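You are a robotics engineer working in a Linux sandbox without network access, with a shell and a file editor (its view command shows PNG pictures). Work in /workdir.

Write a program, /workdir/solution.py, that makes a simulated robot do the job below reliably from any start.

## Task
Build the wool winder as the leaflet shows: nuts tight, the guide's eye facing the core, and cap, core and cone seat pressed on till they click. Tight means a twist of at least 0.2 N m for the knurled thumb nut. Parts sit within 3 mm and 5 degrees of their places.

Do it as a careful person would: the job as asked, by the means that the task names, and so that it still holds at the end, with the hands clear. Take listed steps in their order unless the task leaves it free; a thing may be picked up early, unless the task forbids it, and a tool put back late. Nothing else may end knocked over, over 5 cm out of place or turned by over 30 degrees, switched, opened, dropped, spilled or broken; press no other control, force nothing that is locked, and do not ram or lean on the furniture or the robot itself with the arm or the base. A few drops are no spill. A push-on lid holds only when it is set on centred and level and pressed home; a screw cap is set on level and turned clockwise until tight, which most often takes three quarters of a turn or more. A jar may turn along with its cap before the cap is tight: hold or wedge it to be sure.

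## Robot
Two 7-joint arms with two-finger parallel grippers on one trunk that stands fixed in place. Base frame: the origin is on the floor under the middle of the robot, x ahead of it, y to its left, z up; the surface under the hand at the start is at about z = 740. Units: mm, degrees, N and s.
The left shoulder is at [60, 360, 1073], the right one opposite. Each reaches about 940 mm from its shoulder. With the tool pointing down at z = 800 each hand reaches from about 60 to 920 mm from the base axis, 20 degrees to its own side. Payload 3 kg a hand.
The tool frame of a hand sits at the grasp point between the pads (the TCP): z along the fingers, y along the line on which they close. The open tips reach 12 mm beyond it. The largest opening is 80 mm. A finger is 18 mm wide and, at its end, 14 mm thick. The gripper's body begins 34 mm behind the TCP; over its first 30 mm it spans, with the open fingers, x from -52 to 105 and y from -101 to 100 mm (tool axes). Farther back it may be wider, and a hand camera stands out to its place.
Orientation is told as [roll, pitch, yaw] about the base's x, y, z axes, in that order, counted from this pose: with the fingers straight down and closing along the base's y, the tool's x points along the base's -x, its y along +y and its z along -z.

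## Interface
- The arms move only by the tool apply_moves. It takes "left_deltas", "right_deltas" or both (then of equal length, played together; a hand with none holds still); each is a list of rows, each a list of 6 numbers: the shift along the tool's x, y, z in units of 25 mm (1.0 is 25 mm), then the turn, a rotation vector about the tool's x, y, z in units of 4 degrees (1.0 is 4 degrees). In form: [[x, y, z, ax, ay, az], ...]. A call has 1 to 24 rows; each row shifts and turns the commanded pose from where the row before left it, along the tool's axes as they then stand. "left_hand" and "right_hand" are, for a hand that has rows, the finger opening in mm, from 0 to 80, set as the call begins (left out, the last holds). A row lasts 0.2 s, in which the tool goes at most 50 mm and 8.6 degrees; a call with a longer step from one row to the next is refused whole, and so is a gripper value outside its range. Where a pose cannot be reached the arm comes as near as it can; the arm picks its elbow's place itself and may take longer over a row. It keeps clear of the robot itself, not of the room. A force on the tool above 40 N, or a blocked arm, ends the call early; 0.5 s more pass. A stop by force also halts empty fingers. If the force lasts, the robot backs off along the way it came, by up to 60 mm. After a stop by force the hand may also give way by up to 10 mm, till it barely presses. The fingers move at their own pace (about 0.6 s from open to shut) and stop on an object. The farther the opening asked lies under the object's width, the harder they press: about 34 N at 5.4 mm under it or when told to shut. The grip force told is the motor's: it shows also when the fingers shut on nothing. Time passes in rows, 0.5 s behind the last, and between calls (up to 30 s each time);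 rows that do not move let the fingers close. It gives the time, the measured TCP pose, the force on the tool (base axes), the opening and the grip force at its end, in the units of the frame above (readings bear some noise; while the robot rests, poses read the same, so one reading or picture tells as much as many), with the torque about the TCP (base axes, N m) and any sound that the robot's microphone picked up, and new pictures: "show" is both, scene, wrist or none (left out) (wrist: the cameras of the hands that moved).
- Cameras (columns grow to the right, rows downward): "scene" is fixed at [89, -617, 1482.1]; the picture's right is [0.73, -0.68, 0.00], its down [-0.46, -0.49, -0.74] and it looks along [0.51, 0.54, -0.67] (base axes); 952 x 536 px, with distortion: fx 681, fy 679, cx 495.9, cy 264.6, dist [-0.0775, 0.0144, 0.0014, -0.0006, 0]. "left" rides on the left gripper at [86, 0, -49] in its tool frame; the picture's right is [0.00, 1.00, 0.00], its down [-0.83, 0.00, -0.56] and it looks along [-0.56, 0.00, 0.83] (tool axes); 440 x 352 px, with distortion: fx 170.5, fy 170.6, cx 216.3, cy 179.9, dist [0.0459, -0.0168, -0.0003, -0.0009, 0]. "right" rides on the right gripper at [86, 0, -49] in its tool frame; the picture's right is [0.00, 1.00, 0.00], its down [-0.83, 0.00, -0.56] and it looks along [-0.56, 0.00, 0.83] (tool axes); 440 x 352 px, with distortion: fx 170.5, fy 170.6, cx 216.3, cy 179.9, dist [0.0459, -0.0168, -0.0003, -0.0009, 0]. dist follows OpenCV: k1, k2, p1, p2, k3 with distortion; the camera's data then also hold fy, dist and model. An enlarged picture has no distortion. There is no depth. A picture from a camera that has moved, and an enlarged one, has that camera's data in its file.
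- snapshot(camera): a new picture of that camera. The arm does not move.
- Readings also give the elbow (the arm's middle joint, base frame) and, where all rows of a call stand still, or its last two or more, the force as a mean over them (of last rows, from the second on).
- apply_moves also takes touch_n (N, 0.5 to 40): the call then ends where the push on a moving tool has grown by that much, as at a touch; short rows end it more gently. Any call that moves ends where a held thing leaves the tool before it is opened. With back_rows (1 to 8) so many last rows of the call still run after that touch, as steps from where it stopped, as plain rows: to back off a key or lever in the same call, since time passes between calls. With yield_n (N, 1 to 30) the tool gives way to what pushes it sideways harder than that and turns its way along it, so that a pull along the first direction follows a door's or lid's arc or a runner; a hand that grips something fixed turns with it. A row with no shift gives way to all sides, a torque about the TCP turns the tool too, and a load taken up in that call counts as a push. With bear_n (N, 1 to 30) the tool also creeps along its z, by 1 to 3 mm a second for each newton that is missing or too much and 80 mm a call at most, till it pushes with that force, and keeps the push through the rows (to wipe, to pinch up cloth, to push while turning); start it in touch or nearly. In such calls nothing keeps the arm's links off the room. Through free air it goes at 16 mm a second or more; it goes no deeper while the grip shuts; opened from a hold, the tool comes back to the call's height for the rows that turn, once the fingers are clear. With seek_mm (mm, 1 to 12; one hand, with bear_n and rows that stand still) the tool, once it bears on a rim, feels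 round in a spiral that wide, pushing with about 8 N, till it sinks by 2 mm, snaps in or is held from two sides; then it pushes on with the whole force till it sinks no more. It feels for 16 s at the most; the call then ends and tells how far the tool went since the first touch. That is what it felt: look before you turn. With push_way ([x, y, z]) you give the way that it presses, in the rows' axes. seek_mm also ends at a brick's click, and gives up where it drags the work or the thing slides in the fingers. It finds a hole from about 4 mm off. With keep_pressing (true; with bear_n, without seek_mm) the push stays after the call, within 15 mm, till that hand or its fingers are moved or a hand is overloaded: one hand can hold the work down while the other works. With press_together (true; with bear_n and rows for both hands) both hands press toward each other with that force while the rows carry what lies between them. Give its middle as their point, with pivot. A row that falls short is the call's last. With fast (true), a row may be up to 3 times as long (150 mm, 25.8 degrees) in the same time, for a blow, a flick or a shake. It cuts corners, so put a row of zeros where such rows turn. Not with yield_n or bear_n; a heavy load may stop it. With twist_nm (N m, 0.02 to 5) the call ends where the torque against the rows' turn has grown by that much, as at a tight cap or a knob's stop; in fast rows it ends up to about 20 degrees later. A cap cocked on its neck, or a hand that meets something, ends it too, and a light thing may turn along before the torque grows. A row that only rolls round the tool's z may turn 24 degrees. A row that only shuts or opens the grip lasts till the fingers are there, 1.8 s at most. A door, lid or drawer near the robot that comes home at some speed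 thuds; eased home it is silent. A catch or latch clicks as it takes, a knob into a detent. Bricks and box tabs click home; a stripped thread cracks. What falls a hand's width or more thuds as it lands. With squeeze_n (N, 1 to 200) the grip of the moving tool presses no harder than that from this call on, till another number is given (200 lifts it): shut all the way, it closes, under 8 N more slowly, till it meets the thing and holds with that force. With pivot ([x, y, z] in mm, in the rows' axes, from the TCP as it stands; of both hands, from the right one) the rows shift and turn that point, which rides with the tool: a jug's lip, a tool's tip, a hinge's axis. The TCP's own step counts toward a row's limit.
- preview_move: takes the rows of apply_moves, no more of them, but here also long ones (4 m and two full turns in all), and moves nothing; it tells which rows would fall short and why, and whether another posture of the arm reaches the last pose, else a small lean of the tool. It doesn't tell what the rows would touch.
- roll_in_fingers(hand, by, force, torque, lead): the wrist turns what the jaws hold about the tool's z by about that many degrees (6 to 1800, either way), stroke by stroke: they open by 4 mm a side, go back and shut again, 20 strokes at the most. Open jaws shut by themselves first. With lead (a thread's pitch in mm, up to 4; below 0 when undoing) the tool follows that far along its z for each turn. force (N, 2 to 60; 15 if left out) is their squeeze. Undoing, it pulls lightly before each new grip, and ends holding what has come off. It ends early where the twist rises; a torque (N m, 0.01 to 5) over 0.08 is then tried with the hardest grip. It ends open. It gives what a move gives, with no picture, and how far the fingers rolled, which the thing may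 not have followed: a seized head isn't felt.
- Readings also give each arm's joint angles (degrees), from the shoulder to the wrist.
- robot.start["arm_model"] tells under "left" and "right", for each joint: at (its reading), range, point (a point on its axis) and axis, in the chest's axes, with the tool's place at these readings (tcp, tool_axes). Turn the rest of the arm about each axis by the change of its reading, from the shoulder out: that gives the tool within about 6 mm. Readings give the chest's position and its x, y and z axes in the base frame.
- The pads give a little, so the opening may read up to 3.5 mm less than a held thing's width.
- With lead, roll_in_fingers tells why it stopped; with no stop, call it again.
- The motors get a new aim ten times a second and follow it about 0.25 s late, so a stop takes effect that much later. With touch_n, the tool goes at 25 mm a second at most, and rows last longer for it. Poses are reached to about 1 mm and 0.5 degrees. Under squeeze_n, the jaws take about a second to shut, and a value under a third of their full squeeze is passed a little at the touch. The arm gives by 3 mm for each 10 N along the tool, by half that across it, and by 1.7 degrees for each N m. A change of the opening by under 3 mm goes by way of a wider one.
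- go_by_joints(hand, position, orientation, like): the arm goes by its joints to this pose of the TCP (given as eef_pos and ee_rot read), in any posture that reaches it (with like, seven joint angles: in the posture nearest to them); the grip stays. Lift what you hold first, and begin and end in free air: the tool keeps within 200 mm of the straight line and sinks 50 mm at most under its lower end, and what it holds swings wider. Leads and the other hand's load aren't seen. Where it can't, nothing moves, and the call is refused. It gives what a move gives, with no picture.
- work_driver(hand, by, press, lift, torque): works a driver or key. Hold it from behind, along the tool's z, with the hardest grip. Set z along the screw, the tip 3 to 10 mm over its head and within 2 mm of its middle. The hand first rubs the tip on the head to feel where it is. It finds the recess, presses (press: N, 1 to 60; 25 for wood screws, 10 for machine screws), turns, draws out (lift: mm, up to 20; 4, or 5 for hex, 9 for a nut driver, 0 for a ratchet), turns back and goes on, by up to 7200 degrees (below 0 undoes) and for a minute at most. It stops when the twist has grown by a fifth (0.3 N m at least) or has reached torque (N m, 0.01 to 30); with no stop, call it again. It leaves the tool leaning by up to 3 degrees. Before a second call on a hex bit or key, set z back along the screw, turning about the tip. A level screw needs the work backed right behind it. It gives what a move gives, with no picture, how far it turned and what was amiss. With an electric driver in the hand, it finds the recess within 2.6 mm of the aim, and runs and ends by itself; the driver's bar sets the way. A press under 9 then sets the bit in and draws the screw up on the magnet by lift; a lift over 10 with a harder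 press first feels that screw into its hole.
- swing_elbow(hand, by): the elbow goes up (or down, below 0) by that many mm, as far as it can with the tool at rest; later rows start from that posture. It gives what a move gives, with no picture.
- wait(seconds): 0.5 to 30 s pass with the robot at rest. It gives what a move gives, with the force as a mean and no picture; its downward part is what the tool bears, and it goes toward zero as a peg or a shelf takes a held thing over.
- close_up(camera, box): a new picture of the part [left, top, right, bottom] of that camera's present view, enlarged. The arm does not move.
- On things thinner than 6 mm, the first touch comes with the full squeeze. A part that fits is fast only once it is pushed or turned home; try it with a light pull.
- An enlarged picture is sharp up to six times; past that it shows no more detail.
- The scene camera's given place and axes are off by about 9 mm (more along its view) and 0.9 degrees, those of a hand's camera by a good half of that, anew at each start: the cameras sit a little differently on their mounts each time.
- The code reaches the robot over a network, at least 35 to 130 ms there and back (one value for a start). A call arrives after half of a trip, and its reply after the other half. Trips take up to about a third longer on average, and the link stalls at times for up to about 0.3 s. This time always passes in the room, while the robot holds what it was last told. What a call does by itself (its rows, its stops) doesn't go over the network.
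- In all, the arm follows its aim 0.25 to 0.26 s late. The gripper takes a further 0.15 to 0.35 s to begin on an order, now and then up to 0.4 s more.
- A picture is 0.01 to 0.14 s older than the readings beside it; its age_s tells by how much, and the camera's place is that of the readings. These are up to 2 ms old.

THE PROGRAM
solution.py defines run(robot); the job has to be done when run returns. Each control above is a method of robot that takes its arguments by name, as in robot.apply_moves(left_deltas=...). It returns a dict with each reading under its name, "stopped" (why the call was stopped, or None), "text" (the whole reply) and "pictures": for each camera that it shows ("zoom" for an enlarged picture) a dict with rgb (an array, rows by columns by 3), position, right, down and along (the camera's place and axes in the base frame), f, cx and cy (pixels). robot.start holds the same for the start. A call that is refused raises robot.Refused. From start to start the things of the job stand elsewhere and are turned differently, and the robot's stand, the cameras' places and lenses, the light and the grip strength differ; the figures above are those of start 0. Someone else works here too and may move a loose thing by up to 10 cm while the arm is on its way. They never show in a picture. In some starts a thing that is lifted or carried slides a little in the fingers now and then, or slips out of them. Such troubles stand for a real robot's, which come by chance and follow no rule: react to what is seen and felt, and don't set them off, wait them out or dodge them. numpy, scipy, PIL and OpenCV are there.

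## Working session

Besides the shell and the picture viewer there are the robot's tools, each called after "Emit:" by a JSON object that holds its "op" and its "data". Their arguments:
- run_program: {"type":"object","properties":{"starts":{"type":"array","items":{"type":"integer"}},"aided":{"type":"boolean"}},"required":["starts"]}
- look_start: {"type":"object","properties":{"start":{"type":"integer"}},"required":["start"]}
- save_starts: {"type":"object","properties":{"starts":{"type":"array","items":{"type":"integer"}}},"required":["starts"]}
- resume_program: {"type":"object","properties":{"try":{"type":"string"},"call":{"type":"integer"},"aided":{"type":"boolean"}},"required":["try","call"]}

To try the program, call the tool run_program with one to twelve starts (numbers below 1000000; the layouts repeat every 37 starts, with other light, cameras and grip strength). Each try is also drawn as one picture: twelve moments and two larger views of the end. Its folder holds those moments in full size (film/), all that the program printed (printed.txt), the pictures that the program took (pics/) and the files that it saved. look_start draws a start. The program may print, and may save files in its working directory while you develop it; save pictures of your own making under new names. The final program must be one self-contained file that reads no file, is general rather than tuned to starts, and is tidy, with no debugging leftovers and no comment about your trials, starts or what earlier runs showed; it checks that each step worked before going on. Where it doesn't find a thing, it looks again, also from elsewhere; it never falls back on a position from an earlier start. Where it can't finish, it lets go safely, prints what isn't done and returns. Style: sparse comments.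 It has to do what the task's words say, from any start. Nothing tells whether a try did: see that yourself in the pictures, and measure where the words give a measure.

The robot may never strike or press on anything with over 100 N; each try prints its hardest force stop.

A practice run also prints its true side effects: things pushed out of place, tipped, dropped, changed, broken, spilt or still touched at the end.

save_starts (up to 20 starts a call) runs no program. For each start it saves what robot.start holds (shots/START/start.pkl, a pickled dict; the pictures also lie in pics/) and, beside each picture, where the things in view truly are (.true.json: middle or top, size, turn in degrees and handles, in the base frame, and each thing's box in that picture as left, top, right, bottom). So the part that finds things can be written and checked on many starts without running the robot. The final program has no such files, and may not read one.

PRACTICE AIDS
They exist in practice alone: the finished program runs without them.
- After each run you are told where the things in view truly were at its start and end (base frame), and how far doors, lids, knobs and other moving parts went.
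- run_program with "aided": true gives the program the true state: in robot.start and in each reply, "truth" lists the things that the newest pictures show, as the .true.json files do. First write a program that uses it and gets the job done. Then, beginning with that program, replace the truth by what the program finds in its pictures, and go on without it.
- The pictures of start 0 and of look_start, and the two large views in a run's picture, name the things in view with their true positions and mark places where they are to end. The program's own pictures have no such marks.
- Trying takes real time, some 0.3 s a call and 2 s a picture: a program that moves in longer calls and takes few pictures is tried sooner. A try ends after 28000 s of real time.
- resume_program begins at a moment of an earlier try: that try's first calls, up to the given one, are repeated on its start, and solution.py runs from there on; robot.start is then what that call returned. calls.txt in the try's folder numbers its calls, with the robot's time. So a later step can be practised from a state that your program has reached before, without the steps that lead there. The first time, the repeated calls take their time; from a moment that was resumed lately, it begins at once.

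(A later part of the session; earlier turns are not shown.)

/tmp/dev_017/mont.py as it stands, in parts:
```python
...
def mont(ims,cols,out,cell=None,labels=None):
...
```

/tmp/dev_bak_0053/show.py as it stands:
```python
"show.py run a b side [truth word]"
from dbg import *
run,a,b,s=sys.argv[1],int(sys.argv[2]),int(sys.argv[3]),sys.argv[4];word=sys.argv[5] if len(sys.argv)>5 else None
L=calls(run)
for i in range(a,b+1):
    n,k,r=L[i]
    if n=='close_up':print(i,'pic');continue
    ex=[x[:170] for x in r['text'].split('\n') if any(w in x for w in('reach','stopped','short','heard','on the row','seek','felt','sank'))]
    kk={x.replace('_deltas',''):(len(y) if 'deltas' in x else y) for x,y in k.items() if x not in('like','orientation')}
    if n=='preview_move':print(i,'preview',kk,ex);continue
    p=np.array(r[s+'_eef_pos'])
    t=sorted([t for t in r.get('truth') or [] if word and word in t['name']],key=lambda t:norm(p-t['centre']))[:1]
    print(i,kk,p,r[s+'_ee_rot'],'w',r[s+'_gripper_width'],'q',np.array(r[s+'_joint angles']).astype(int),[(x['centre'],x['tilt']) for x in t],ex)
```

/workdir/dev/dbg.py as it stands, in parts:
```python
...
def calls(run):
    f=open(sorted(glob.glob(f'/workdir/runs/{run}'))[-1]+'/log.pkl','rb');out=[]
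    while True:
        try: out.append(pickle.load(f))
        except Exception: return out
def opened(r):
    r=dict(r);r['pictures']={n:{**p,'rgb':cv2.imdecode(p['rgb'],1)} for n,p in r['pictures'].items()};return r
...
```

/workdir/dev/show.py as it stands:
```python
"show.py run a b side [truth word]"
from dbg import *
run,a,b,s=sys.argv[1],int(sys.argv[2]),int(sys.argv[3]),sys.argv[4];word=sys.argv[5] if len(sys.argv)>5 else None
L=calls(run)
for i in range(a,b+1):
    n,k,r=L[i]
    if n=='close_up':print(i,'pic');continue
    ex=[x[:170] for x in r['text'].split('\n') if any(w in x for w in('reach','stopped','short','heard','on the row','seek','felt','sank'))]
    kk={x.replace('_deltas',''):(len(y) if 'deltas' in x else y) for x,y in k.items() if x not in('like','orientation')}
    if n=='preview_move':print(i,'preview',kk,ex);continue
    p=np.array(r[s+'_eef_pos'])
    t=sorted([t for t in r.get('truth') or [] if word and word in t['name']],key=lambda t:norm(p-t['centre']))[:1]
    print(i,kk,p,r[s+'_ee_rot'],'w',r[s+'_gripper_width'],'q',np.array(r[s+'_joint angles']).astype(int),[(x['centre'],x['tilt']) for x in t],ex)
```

```bash
cd /workdir/dev; awk '/== screw/{p=1} /== fit crank/{p=0} p' ../runs/024_start37/notes.txt | cut -c1-250; echo; awk '/== fit yarn/{p=1} p' ../runs/024_start37/notes.txt | cut -c1-200;  awk '/== fit yarn/{p=1} p' ../runs/024_start41/notes.txt | cut -c1-200
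```

```text
[138 223s] == screw thumb nut
[138 223s] screw left 88 300 [ 0.03 -0.33  5.42]
[143 236s]   stroke 300.5 z 48.0 w 25.9 [ 3.3 -0.1 -0.2] [-0.05  0.02 -0.01] None
[149 247s]   stroke 300.2 z 47.0 w 25.7 [-0.6  0.8  0.5] [ 0.    0.01 -0.01] None
[155 258s]   stroke 300.5 z 46.3 w 25.7 [ 1.1 -1.1  0.5] [ 0.03 -0.02 -0.01] None
[161 268s]   stroke 300.1 z 45.5 w 26.3 [-0.9  1.1 -0.3] [-0.01  0.03 -0.02] None
[167 279s]   stroke 300.5 z 45.1 w 26.0 [-0.1  0.6 -1. ] [ 0.09 -0.07 -0.01] None
[173 289s]   stroke 300.5 z 44.1 w 25.8 [0.4 0.  0.1] [ 0.07 -0.03 -0.02] None
[179 300s]   stroke 300.5 z 43.2 w 25.9 [ 0.1 -1.1  1.8] [ 0.08 -0.04  0.03] None
[185 308s]   stroke 9.4 z 42.7 w 25.7 [ 0.4  1.2 -1.2] [-0.03 -0.04 -0.07] stopped in row 2 (left hand): the torque grew by the amount asked; the commanded pose is now the measured one
[189 325s]   tighten 0.3 (fingers rolled: 11.0 stopped: the twist at the wrist rose to the torque asked for)
[190 326s] == fit thumb nut
[192 328s] examine thumb nut ((thumb nut 0.86) (tension disc 0.5)) [-0.52  0.42 -0.04]
[192 328s] grasp left thumb nut tcp in part [ 0.   0.  15.2] lean 0.0 roll (677.4 67.18) q7 73.0
[195 333s]   shut 26.0 error [-0.39 -0.06 -0.05] force [-0.5  0.  -0.4]
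[197 335s]   load (0.77 0.71) [ 0.1  -0.12  0.13] [-0.03 -0.71 -0.  ]
[197 335s]   base shift True [-0.62  0.52 -0.  ]
[201 340s]   lowered 5.84 force [-0.6  0.2  1.1] off [-0.11 -0.25]
[204 342s]   verify thumb nut 0.75 [ 0.25  0.32 -0.13] turn -0.0
[204 342s] == screw thumb nut
[204 342s] screw left 72 300 [-0.62  0.52  5.84]
[209 352s]   stroke 300.6 z 48.3 w 26.4 [ 0.4 -0.8 -0.1] [ 0.05 -0.04  0.02] None
[215 363s]   stroke 300.7 z 47.6 w 26.5 [ 1.2 -1.5 -0.5] [ 0.04 -0.07 -0.02] None
[221 373s]   stroke 300.5 z 46.4 w 26.4 [ 0.8 -0.8  0. ] [-0.03 -0.02 -0.03] None
[227 382s]   stroke 139.1 z 46.0 w 25.8 [ 0.2  1.2 -0.2] [-0.09  0.07  0.02] stopped in row 8 (left hand): the torque grew by the amount asked; the commanded pose is now the measured one
[231 402s]   tighten 0.3 (fingers rolled: 37.0 stopped: the twist at the wrist rose to the torque asked for)
[404 666s] == screw thumb nut
[404 666s] screw right 108 112 [0.15 1.03 6.33]
[410 680s]   stroke 111.9 z 65.2 w 26.0 [ 6.6 -2.   1. ] [-0.04 -0.05  0.  ] None
[416 688s]   stroke 112.0 z 65.1 w 25.9 [ 2.8 -2.6  1.7] [ 0.05 -0.05 -0.01] None
[422 696s]   stroke 111.9 z 64.7 w 25.9 [ 5.1 -1.5  0.2] [-0.04  0.02 -0.01] None
[428 703s]   stroke 112.2 z 64.2 w 26.1 [ 3.5 -2.4 -0.2] [-0.03 -0.01  0.01] None
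[434 711s]   stroke 112.1 z 64.1 w 26.3 [ 5.  -1.   1.5] [ 0.03 -0.05  0.02] None
[440 719s]   stroke 112.1 z 63.6 w 26.2 [ 3.2 -3.7  1.3] [-0.04 -0.01  0.  ] None
[446 727s]   stroke 112.0 z 63.2 w 26.3 [ 2.8 -3.9  0.2] [ 0.04  0.01 -0.01] None
[452 735s]   stroke 112.1 z 63.2 w 26.0 [ 7.1 -3.3 -0.1] [ 0.03 -0.07  0.  ] None
[458 742s]   stroke 112.2 z 62.9 w 26.1 [ 5.5 -2.  -0.6] [ 0.   -0.09 -0.02] None
[464 750s]   stroke 112.0 z 62.5 w 25.8 [ 3.7 -2.5  3. ] [-0.08 -0.04 -0.02] None
[470 758s]   stroke 112.2 z 61.9 w 25.7 [ 3.2 -2.4  0.9] [ 0.03  0.04 -0.02] None
[476 766s]   stroke 112.2 z 62.0 w 26.0 [ 3.5 -2.6  1.4] [-0.02 -0.03  0.02] None
[482 774s]   stroke 112.1 z 61.7 w 26.2 [ 4.7 -2.4  0.2] [-0.05 -0.08 -0.06] None
[488 782s]   stroke 112.2 z 61.0 w 26.0 [ 5.1 -0.7  1.1] [-0.06  0.01  0.01] None
[494 790s]   stroke 112.3 z 60.8 w 25.9 [ 4.6 -3.4  1.7] [ 0.07 -0.05  0.03] None
[500 798s]   stroke 112.1 z 60.1 w 25.7 [ 4.2 -3.2  1.7] [-0.07  0.02 -0.03] None
[506 805s]   stroke 112.2 z 60.4 w 25.9 [ 6.6 -0.4 -0.6] [ 0.03 -0.04 -0.02] None
[512 813s]   stroke 112.0 z 59.5 w 26.0 [ 4.4 -2.5  0.1] [ 0.06 -0.06 -0.01] None
[518 821s]   stroke 66.5 z 59.3 w 26.1 [0.1 0.2 0.1] [-0.04 -0.02  0.03] stopped in row 4 (right hand): the torque grew by the amount asked; the commanded pose is now the measured one
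[522 838s]   tighten 0.3 (fingers rolled: 11.0 stopped: the twist at the wrist rose to the torque asked for)
[523 839s] == fit cone seat
[525 842s] examine cone seat ((cone seat 0.48)) [-0.37  0.68  0.22]
[525 842s] grasp right cone seat tcp in part [ 0.  0. 16.] lean 0.0 roll (425.7 -51.98) q7 -52.1
[528 847s]   shut 49.0 error [ 0.51  1.89 -0.91] force [-1.2 -0.3  0.1]
[530 851s]   load (0.72 0.63) [ 0.17  0.74 -0.05] [-0.14  0.37  0.  ]
[530 851s]   base shift False [0. 0. 0.]
[534 855s]   lowered 13.54 force [ 0.  -1.2  0. ] off [-0.22  0.41]
[535 857s]   sought 0.56 force [ 0.5 -0.5  0.1] off [-0.93  0.43] clock: 857.4
[538 860s]   verify cone seat 0.88 [-0.67  0.02  0.24] turn 0.0
[538 860s] == fit yarn guide
[540 863s] examine yarn guide ((yarn guide 0.64)) [-0.58  1.15 -0.01]
[540 863s] grasp right yarn guide tcp in part [  0.   0. 113.] lean 0.0 roll (611.34 3.93) q7 1.9
[543 868s]   shut 4.4 error [-0.45 -0.48 -0.08] force [0.7 0.8 0.1]
[545 872s]   load (0.71 0.64) [0.11 0.23 0.36] [ 0.06 -0.13  0.02]
[545 872s]   base shift True [-0.08  0.04  0.  ]
[545 872s] MISAIM
[548 876s]   plug (0 0) 17.79 force [-0.3 -0.5  0.2] off [ 0.1  -0.32]
[550 877s]   load (0.26 0.16 0.34) [-46.07  -0.03 -40.41] [ -0.04 -72.2   -0.05]
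[554 886s]   plug (0 0) 7.47 force [-0.6  0.6  0.8] off [-3.55  8.45]
[556 887s]   load (0.26 0.54) [-2.07 -0.49  3.41] [-0.09 -2.78 -0.75]
[560 893s]   plug (2 0) 4.3 force [0.1 0.8 0.2] off [-5.6   6.27]
[563 895s]   verify yarn guide 0.26 [ 1.8  -0.72 -0.13] turn 0.9
[565 899s]   verify yarn guide 0.04 [-0.68  1.55  0.01] turn 1.5
[566 904s] unwind right (124.3 30.4 -143.4 149.8 21.3 57.5 -34.9)
[569 912s]   verify yarn guide 0.03 [-1.02 -0.45  0.02] turn -10.0
[571 917s]   verify yarn guide 0.06 [-0.68 -0.65 -0.05] turn -3.93
[571 917s] TROUBLE Trouble('the yarn guide is not on its seat') ((left [553.   53.7 892.8] None) (right [ 429.8 -480.2 1029.9] None))
[571 917s] == fit yarn guide
[571 917s] search yarn guide 0
[578 931s] study ((yarn guide 0.63)) [457.05  74.67 747.18] [-0.06  1.   -0.  ]
[580 948s] examine yarn guide ((yarn guide 0.69)) [-0.42 -0.17 -0.04]
[580 948s] grasp right yarn guide tcp in part [ 0.  7. 41.] lean 0.48 roll (499.62 -46.94) q7 -25.0
[583 953s]   shut 15.4 error [-0.11 -0.44  0.27] force [-0.9  0.7  0.3]
[589 953s] meeting [430.  100.  818.6] [-0.25  0.71 -0.66] [-0.12 -0.7  -0.7 ] [446.99 184.2  891.15] [-0.25 -0.71 -0.66] [ 0.93  0.   -0.36]
[592 962s]   load (0.53 0.45) [-0.2   0.49 -0.98] [-0.    0.02  0.06]
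[595 968s]   shut 4.2 error [-0.3   0.71  0.01] force [0.7 0.4 0.8]
[598 975s] unwind right (-144.7 38.6 129.1 148.5 -32.9 62.5 7.8)
[601 983s]   load (0.63 0.57) [-0.03  0.31  0.49] [ 0.1   0.06 -0.17]
[601 983s]   base shift True [-0.13  0.36 -0.  ]
[605 988s]   plug (0 0) 16.08 force [-0.6  0.  -0.2] off [ 0.75 -0.26]
[607 989s]   load (0.56 0.52) [0.75 0.16 0.01] [0.18 0.41 0.05]
[609 995s]   plug (0 0) 1.09 force [-0.4 -0.1  0.1] off [0.05 0.8 ]
[612 998s]   verify yarn guide 0.63 [0.5  0.37 0.04] turn 0.16
[614 1001s]   verify yarn guide 0.71 [ 0.71  0.67 -0.03] turn -1.7

[538 860s] == fit yarn guide
[540 863s] examine yarn guide ((yarn guide 0.64)) [-0.58  1.15 -0.01]
[540 863s] grasp right yarn guide tcp in part [  0.   0. 113.] lean 0.0 roll (611.34 3.93) q7 1.9
[543 868s]   shut 4.4 error [-0.45 -0.48 -0.08] force [0.7 0.8 0.1]
[545 872s]   load (0.71 0.64) [0.11 0.23 0.36] [ 0.06 -0.13  0.02]
[545 872s]   base shift True [-0.08  0.04  0.  ]
[545 872s] MISAIM
[548 876s]   plug (0 0) 17.79 force [-0.3 -0.5  0.2] off [ 0.1  -0.32]
[550 877s]   load (0.26 0.16 0.34) [-46.07  -0.03 -40.41] [ -0.04 -72.2   -0.05]
[554 886s]   plug (0 0) 7.47 force [-0.6  0.6  0.8] off [-3.55  8.45]
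[556 887s]   load (0.26 0.54) [-2.07 -0.49  3.41] [-0.09 -2.78 -0.75]
[560 893s]   plug (2 0) 4.3 force [0.1 0.8 0.2] off [-5.6   6.27]
[563 895s]   verify yarn guide 0.26 [ 1.8  -0.72 -0.13] turn 0.9
[565 899s]   verify yarn guide 0.04 [-0.68  1.55  0.01] turn 1.5
[566 904s] unwind right (124.3 30.4 -143.4 149.8 21.3 57.5 -34.9)
[569 912s]   verify yarn guide 0.03 [-1.02 -0.45  0.02] turn -10.0
[571 917s]   verify yarn guide 0.06 [-0.68 -0.65 -0.05] turn -3.93
[571 917s] TROUBLE Trouble('the yarn guide is not on its seat') ((left [553.   53.7 892.8] None) (right [ 429.8 -480.2 1029.9] None))
[571 917s] == fit yarn guide
[571 917s] search yarn guide 0
[578 931s] study ((yarn guide 0.63)) [457.05  74.67 747.18] [-0.06  1.   -0.  ]
[580 948s] examine yarn guide ((yarn guide 0.69)) [-0.42 -0.17 -0.04]
[580 948s] grasp right yarn guide tcp in part [ 0.  7. 41.] lean 0.48 roll (499.62 -46.94) q7 -25.0
[583 953s]   shut 15.4 error [-0.11 -0.44  0.27] force [-0.9  0.7  0.3]
[589 953s] meeting [430.  100.  818.6] [-0.25  0.71 -0.66] [-0.12 -0.7  -0.7 ] [446.99 184.2  891.15] [-0.25 -0.71 -0.66] [ 0.93  0.   -0.36]
[592 962s]   load (0.53 0.45) [-0.2   0.49 -0.98] [-0.    0.02  0.06]
[595 968s]   shut 4.2 error [-0.3   0.71  0.01] force [0.7 0.4 0.8]
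[598 975s] unwind right (-144.7 38.6 129.1 148.5 -32.9 62.5 7.8)
[601 983s]   load (0.63 0.57) [-0.03  0.31  0.49] [ 0.1   0.06 -0.17]
[601 983s]   base shift True [-0.13  0.36 -0.  ]
[605 988s]   plug (0 0) 16.08 force [-0.6  0.  -0.2] off [ 0.75 -0.26]
[607 989s]   load (0.56 0.52) [0.75 0.16 0.01] [0.18 0.41 0.05]
[609 995s]   plug (0 0) 1.09 force [-0.4 -0.1  0.1] off [0.05 0.8 ]
[612 998s]   verify yarn guide 0.63 [0.5  0.37 0.04] turn 0.16
[614 1001s]   verify yarn guide 0.71 [ 0.71  0.67 -0.03] turn -1.7
[573 980s] == fit yarn guide
[575 984s] examine yarn guide ((yarn guide 0.66)) [-0.88  0.99 -0.  ]
[575 984s] grasp right yarn guide tcp in part [  0.   0. 113.] lean 0.0 roll (567.61 13.12) q7 4.7
[578 988s]   shut 4.3 error [ 0.99  0.58 -0.58] force [-0.4 -0.4  0.2]
[580 992s]   load (0.71 0.67) [-0.65 -0.24  0.02] [ 0.34 -0.42 -0.04]
[580 992s]   base shift True [-0.02  0.15 -0.  ]
[580 992s] MISAIM
[584 998s]   plug (0 0) 18.06 force [0.1 0.8 0. ] off [-0.18  0.09]
[586 998s]   load (0.45 0.6) [-3.18  0.03 -0.01] [0.13 0.26 0.24]
[588 1002s]   plug (0 0) 15.99 force [ 0.5 -0.1 -0.5] off [ 0.14 -0.01]
[590 1003s]   load (0.63 0.57) [ 1.01 -0.12  0.03] [ 0.   -0.12 -0.14]
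[592 1009s]   plug (2 0) 1.07 force [0.4 1.3 0. ] off [ 0.06 -1.5 ]
[595 1012s]   verify yarn guide 0.54 [ 0.22 -0.77  0.18] turn 0.75
[597 1015s]   verify yarn guide 0.65 [ 0.16 -0.78  0.05] turn 1.19
```

```bash
cd /workdir/dev; awk '/DROP/{p=1} /== fit thumb/{p=0} p' ../runs/024_start76/notes.txt | cut -c1-200 | head -30; awk '/== fit crank/{p=1} p' ../runs/024_start76/notes.txt | cut -c1-220 | head -60
```

```text
[113 199s] DROP gear cover [635.03 151.7  830.53]
[114 200s] TROUBLE Slipped('dropped on purpose') ((left [635.4 151.5 839. ] None) (right [ 430.5 -480.1 1030.4] None))
[114 200s] == fit gear cover
[114 200s] search gear cover 0
[116 202s] cover (0.8 0.64) [633.14 157.59 769.9 ] [ 0.13 -0.    0.99]
[118 208s] examine gear cover ((gear cover 0.9)) [-2.98 97.05  0.16]
[118 208s] grasp left gear cover tcp in part [40.   -1.05 11.  ] lean 0.27 roll (523.94 -69.73) q7 -45.6
[121 215s]   shut 51.2 error [-0.74  2.69  0.55] force [-0.5  1.2 -0.6]
[123 218s]   load (0.84 0.78) [ 0.36 -0.47 -0.18] [ 0.04  0.01 -0.14]
[127 223s] set down gear cover -0.38 [800.22 416.89 756.66]
[129 225s] == fit gear cover
[131 227s] examine gear cover ((gear cover 0.91)) [-0.13 -0.03 -0.09]
[131 227s] grasp left gear cover tcp in part [48.  0. 10.] lean 0.0 roll (662.31 -80.62) q7 -66.0
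[134 232s]   shut 51.5 error [-0.11  0.46 -0.35] force [ 0.6 -0.2  0.1]
[136 236s]   load (0.77 0.69) [-0.42 -0.56 -0.41] [ 0.17 -0.27 -0.1 ]
[136 236s]   base shift True [-0.03 -0.09 -0.  ]
[136 236s]   verify white gear 0.7 [ 0.72 -0.1  -0.09] turn -12.38
[136 236s]   verify yellow gear 0.37 [-0.04 -0.11  0.05] turn 1.54
[136 236s]   verify orange gear 0.5 [ 0.11 -0.21  0.33] turn -3.73
[136 236s]   verify spacer 0.81 [ 0.99  0.05 -0.18] turn 0.0
[140 243s]   lowered 2.54 force [-0.7  0.1  0.4] off [0.42 0.36]
[141 251s]   sought 0.66 force [-2.5  0.8  0.9] off [ 0.62 -0.64] clock: 250.8
[144 253s]   verify gear cover 0.8 [0.25 0.13 0.37] turn -0.08
[277 510s] == fit crank
[281 519s] examine crank ((crank 0.75)) [0.32 0.88 0.29]
[282 519s] grasp right crank tcp in part [-0.  0. 22.] lean 2.22 roll (598.79 -18.57) q7 -2.3
[285 524s]   shut 29.1 error [ 0.18  0.46 -0.38] force [0.5 0.1 0. ]
[288 530s]   load (0.64 0.59) [ 0.6  -0.36 -0.49] [-0.12  0.88  0.73]
[288 530s]   base shift True [-0.09 -0.92  0.  ]
[288 530s]   verify white gear 0.45 [1.63 0.15 0.27] turn -30.16
[292 536s]   lowered 20.94 force [-0.7 -0.1  0.4] off [0.37 0.47]
[293 541s]   sought 12.24 force [ 0.1 -0.3  0.6] off [-1.1   0.88] clock: 541.0
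[294 542s]   lowered 12.24 force [-0.2  0.1 -0.2] off [-0.9   0.88]
[295 546s]   sought 12.32 force [ 0.8  1.3 -1. ] off [-1.06  0.31] clock: 546.1
[297 548s]   lowered 12.03 force [-0.3 -0.6 -0.1] off [-0.65  0.26]
[298 554s]   sought 11.94 force [0.  0.  0.6] off [-0.91  0.67] clock: 554.1
[300 557s]   lowered 11.81 force [ 0.6  1.5 -0.2] off [-1.17  0.4 ]
[301 560s]   sought 11.78 force [-1.1 -1.6  0.8] off [-0.96  1.31] clock: 560.2
[303 563s]   lowered 11.59 force [-0.3 -0.2 -0.6] off [-1.37  0.49]
[304 567s]   sought 11.64 force [ 1.7  1.5 -0.9] off [-1.52  0.13] clock: 566.9
[306 570s]   lowered 11.94 force [ 3.2  3.9 -1.3] off [-1.32  0.36]
[307 572s] TROUBLE Slipped('the crank left the fingers') ((left [ 428.8  479.4 1029.3] None) (right [651.1 210.8 807.2] stopped in row 2 (right hand): the held thing left the tool; the commanded pose is now the measured 
[308 574s] == fit crank
[308 574s] search crank 0
[321 606s] study () None None
[334 635s] study () None None
[348 651s] search crank 1
[362 666s] search crank 2
[376 680s] search crank 3
[390 704s] search crank 4
[404 730s] TROUBLE Trouble('no crank is in sight') ((left [ 431.4  480.5 1028.8] None) (right [ 432.9 -479.4 1028.6] None))
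[404 730s] == fit crank
[404 730s] search crank 0
[418 754s] search crank 1
[432 770s] search crank 2
[446 786s] search crank 3
[460 812s] search crank 4
[474 835s] TROUBLE Trouble('no crank is in sight') ((left [ 431.   478.3 1029.7] None) (right [ 430.2 -478.3 1029.3] None))
[474 835s] == fit crank
[474 835s] search crank 0
[488 857s] search crank 1
[502 870s] search crank 2
[516 886s] search crank 3
[530 906s] search crank 4
[544 928s] TROUBLE Trouble('no crank is in sight') ((left [ 431.6  480.  1029.7] None) (right [ 432.4 -478.7 1029.7] None))
[544 928s] == fit crank
[544 928s] search crank 0
[558 950s] search crank 1
[572 963s] search crank 2
[586 978s] search crank 3
[600 1002s] search crank 4
[614 1026s] TROUBLE Trouble('no crank is in sight') ((left [ 429.4  479.  1029.7] None) (right [ 429.6 -480.5 1029.9] None))
[614 1026s] == fit crank
[614 1026s] search crank 0
[628 1049s] search crank 1
[642 1064s] search crank 2
[656 1078s] search crank 3
[670 1098s] search crank 4
[684 1118s] TROUBLE Trouble('no crank is in sight') ((left [ 431.8  479.1 1030.8] None) (right [ 429.7 -479.2 1030. ] None))
[684 1118s] == fit crank
[684 1118s] search crank 0
[698 1140s] search crank 1
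[712 1153s] search crank 2
```

```bash
cd /workdir/dev; export OMP_NUM_THREADS=1 OPENBLAS_NUM_THREADS=1; awk '/== fit gear cover/{p=1} /== screw/{exit} p' ../runs/024_start37/notes.txt | cut -c1-200; python - <<'EOF'
from dbg import *
L=calls('024_start37');last={}
for i,(n,k,r) in enumerate(L):
    for t in r.get('truth') or []:
        if t['centre'][2]>760 and abs(t['centre'][0]-622)<10 and any(w in t['name'] for w in('cover','nut','orange','spacer')):
            key=(t['name'],round(t['centre'][1]/50));v=(tuple(t['centre']),t['tilt'])
            if last.get(key)!=v: print(i,t['name'],t['centre'],t['tilt'],{a:b for a,b in t.items() if a not in('name','centre','tilt','box','boxes','handles')} if 'cover' in t['name'] else '');last[key]=v
EOF
python show.py 024_start37 218 232 left; grep -h plug ../runs/024*/notes.txt | cut -c1-100
```

```text
[110 180s] == fit gear cover
[112 186s] examine gear cover ((gear cover 0.93)) [ 0.01 -0.74  0.06]
[112 186s] grasp left gear cover tcp in part [48.  0. 10.] lean 0.0 roll (568.48 -88.27) q7 -68.4
[115 190s]   shut 51.4 error [-1.1  -1.21  0.26] force [-0.7  0.9 -0.3]
[117 195s]   load (0.8 0.74) [0.43 0.41 0.  ] [-0.11 -0.18  0.15]
[117 195s]   base shift True [-0.03  0.1   0.  ]
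[117 195s]   verify white gear 0.75 [ 0.85 -0.22 -0.04] turn -0.0
[117 195s]   verify yellow gear 0.41 [ 0.39 -0.14  0.26] turn 0.07
[117 195s]   verify orange gear 0.53 [-0.11 -0.25  0.18] turn 1.7
[117 195s]   verify spacer 0.63 [-0.16  0.39 -0.09] turn 0.0
[121 202s]   lowered 1.93 force [0.3 0.4 0.4] off [0.43 0.17]
[124 205s]   verify gear cover 0.66 [ 0.21 -0.06  1.41] turn -0.17
[124 205s] == fit thumb nut
[126 208s] examine thumb nut ((thumb nut 0.78) (tension disc 0.49)) [ 0.93  0.52 -0.07]
[126 208s] grasp left thumb nut tcp in part [ 0.   0.  15.2] lean 0.0 roll (500.07 -76.4) q7 -47.2
[129 212s]   shut 26.3 error [-0.24 -0.16  0.55] force [ 0.4 -0.7  0.2]
[131 216s]   load (0.8 0.74) [-0.2   0.65  0.43] [ 0.1  -0.09  0.  ]
[131 216s]   base shift True [ 0.03 -0.33  0.  ]
[135 220s]   lowered 5.42 force [-1.  -0.1  0.6] off [-0.01 -0.31]
[138 223s]   verify thumb nut 0.64 [ 0.35 -0.71 -0.47] turn -0.0
73 small orange gear [623.0, 54.0, 823.0] 1 
74 small orange gear [622.0, 53.0, 822.0] 1 
75 small orange gear [622.0, 54.0, 822.0] 1 
76 small orange gear [622.0, 53.0, 776.0] 0 
86 black spacer [629.0, 183.0, 824.0] 0 
87 black spacer [629.0, 183.0, 823.0] 0 
88 black spacer [622.0, 206.0, 818.0] 1 
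89 black spacer [622.0, 205.0, 765.0] 1 
90 black spacer [622.0, 205.0, 764.0] 0 
102 black spacer [627.0, -25.0, 821.0] 0 
103 black spacer [627.0, -25.0, 820.0] 0 
104 black spacer [621.0, 2.0, 815.0] 4 
105 black spacer [622.0, 2.0, 818.0] 4 
106 black spacer [623.0, 2.0, 811.0] 4 
107 black spacer [622.0, 0.0, 765.0] 2 
108 black spacer [622.0, 0.0, 764.0] 0 
118 gear cover [621.0, 102.0, 827.0] 0 {'size': [236.0, 52.0, 6.0], 'yaw': -90.0, 'foot_top_z': [823.0, 831.0]}
119 gear cover [623.0, 103.0, 828.0] 0 {'size': [236.0, 52.0, 6.0], 'yaw': -90.0, 'foot_top_z': [824.0, 831.0]}
120 gear cover [623.0, 103.0, 827.0] 0 {'size': [236.0, 52.0, 6.0], 'yaw': -90.0, 'foot_top_z': [824.0, 831.0]}
121 gear cover [623.0, 103.0, 782.0] 1 {'size': [236.0, 52.0, 6.0], 'yaw': -90.0, 'foot_top_z': [777.0, 786.0]}
122 gear cover [623.0, 102.0, 782.0] 1 {'size': [236.0, 52.0, 6.0], 'yaw': -90.0, 'foot_top_z': [777.0, 786.0]}
179 gear cover [623.0, 103.0, 782.0] 1 {'size': [236.0, 52.0, 6.0], 'yaw': -90.0, 'foot_top_z': [777.0, 786.0]}
185 gear cover [623.0, 103.0, 781.0] 1 {'size': [236.0, 52.0, 6.0], 'yaw': -90.0, 'foot_top_z': [777.0, 786.0]}
198 knurled thumb nut [622.0, -1.0, 812.0] 1 
199 knurled thumb nut [622.0, 1.0, 812.0] 1 
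200 knurled thumb nut [621.0, 0.0, 812.0] 1 
201 knurled thumb nut [622.0, 0.0, 797.0] 0 
209 knurled thumb nut [622.0, 0.0, 796.0] 0 
215 knurled thumb nut [622.0, 0.0, 795.0] 0 
221 knurled thumb nut [622.0, 0.0, 794.0] 0 
218 {'left': 1} [621.9   0.2 804.3] [0.2, -0.2, 71.8] w 33.3 q [ 24  42   8  98  -9  40 109] [] []
219 {'left': 1, 'squeeze_n': 12, 'left_hand': 0.0} [622.    0.3 804.3] [0.2, -0.2, 71.8] w 26.4 q [ 24  42   8  98  -9  40 109] [] []
220 {'left': 1} [622.    0.3 804.2] [0.2, -0.2, 71.8] w 26.4 q [ 24  42   8  98  -9  40 109] [] []
221 {'left': 13, 'twist_nm': 0.1} [621.6   0.1 803.4] [-0.2, -0.1, 131.5] w 26.4 q [ -12   61   54   95  -58   57 -164] [] []
222 {'left': 1, 'squeeze_n': 200, 'left_hand': 33.5} [621.5   0.1 803.3] [-0.2, 0.0, 131.6] w 33.6 q [ -12   61   54   95  -58   57 -164] [] []
223 {'left': 13} [621.8  -0.3 803.2] [-0.2, 0.1, 72.7] w 33.6 q [ 25  41   7  99  -8  39 110] [] []
224 {'left': 1} [621.7   0.4 803.5] [-0.2, 0.0, 71.6] w 33.6 q [ 25  41   7  99  -8  39 109] [] []
225 {'left': 1, 'squeeze_n': 12, 'left_hand': 0.0} [621.9   0.4 803.5] [-0.2, 0.0, 71.6] w 26.8 q [ 25  41   7  99  -8  39 109] [] []
226 {'left': 1} [621.9   0.4 803.5] [-0.2, 0.0, 71.6] w 26.8 q [ 25  41   7  99  -8  39 109] [] []
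227 {'left': 13, 'twist_nm': 0.1} [622.   -0.3 803. ] [0.1, 0.0, -67.1] w 25.8 q [  4  47  32  97 -33  45 -14] [] ['stopped in row 8 (left hand): the torque grew by the amount asked; the commanded pose is now the measured one']
228 {'left': 1, 'squeeze_n': 200, 'left_hand': 33.5} [622.   -0.3 803.1] [0.2, 0.0, -67.2] w 33.9 q [  4  47  31  97 -33  44 -14] [] []
229 {'left': 6} [622.7  -0.2 803.7] [-0.5, -0.1, 72.1] w 33.9 q [ 26  41   6  99  -7  39 109] [] []
230 {'left': 1} [622.6  -0.1 803.6] [-0.4, -0.1, 71.8] w 33.9 q [ 26  41   6  99  -7  39 109] [] []
231 {'hand': 'left', 'by': 100, 'force': 60, 'torque': 0.3, 'lead': 1.0} [622.   -0.1 803. ] [-0.6, 0.1, 67.0] w 40.6 q [ 26  41   6  99  -7  38 104] [] ['stopped: the twist at the wrist rose to the torque asked for']
232 {'left': 3} [621.4   0.3 844.8] [-0.6, 0.1, 67.0] w 40.6 q [ 26  37   7 100  -6  42 103] [] []
[548 876s]   plug (0 0) 17.79 force [-0.3 -0.5  0.2] off [ 0.1  -0.32]
[554 886s]   plug (0 0) 7.47 force [-0.6  0.6  0.8] off [-3.55  8.45]
[560 893s]   plug (2 0) 4.3 force [0.1 0.8 0.2] off [-5.6   6.27]
[605 988s]   plug (0 0) 16.08 force [-0.6  0.  -0.2] off [ 0.75 -0.26]
[609 995s]   plug (0 0) 1.09 force [-0.4 -0.1  0.1] off [0.05 0.8 ]
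[815 1470s]   plug (0 0) 1.54 force [ 0.7 -0.4 -0.1] off [-0.44 -0.5 ]
[584 998s]   plug (0 0) 18.06 force [0.1 0.8 0. ] off [-0.18  0.09]
[588 1002s]   plug (0 0) 15.99 force [ 0.5 -0.1 -0.5] off [ 0.14 -0.01]
[592 1009s]   plug (2 0) 1.07 force [0.4 1.3 0. ] off [ 0.06 -1.5 ]
[614 1032s]   plug (0 0) 13.77 force [ 0.9 -0.2 -0.6] off [-2.03 -0.26]
[618 1040s]   plug (0 0) -0.64 force [ 0.9 -0.5  0.2] off [ 0.95 -0.49]
[642 1109s]   plug (0 0) 0.16 force [ 0.3 -0.1  0.7] off [0.54 0.21]
```

```bash
cd /workdir/dev; export OMP_NUM_THREADS=1 OPENBLAS_NUM_THREADS=1; python - <<'EOF'
from dbg import *
L=calls('024_start37')
idx=[i for i in range(120,300) if L[i][0]=='close_up']
print(idx)
mont([opened(L[i][2])['pictures']['zoom']['rgb'][...,::-1] for i in idx[:12]],4,'/tmp/a.png',(480,384),idx)
EOF
```

```text
[124, 126, 131, 138, 192, 197, 204, 235, 240, 250, 254, 264, 272, 284, 292, 296]
```

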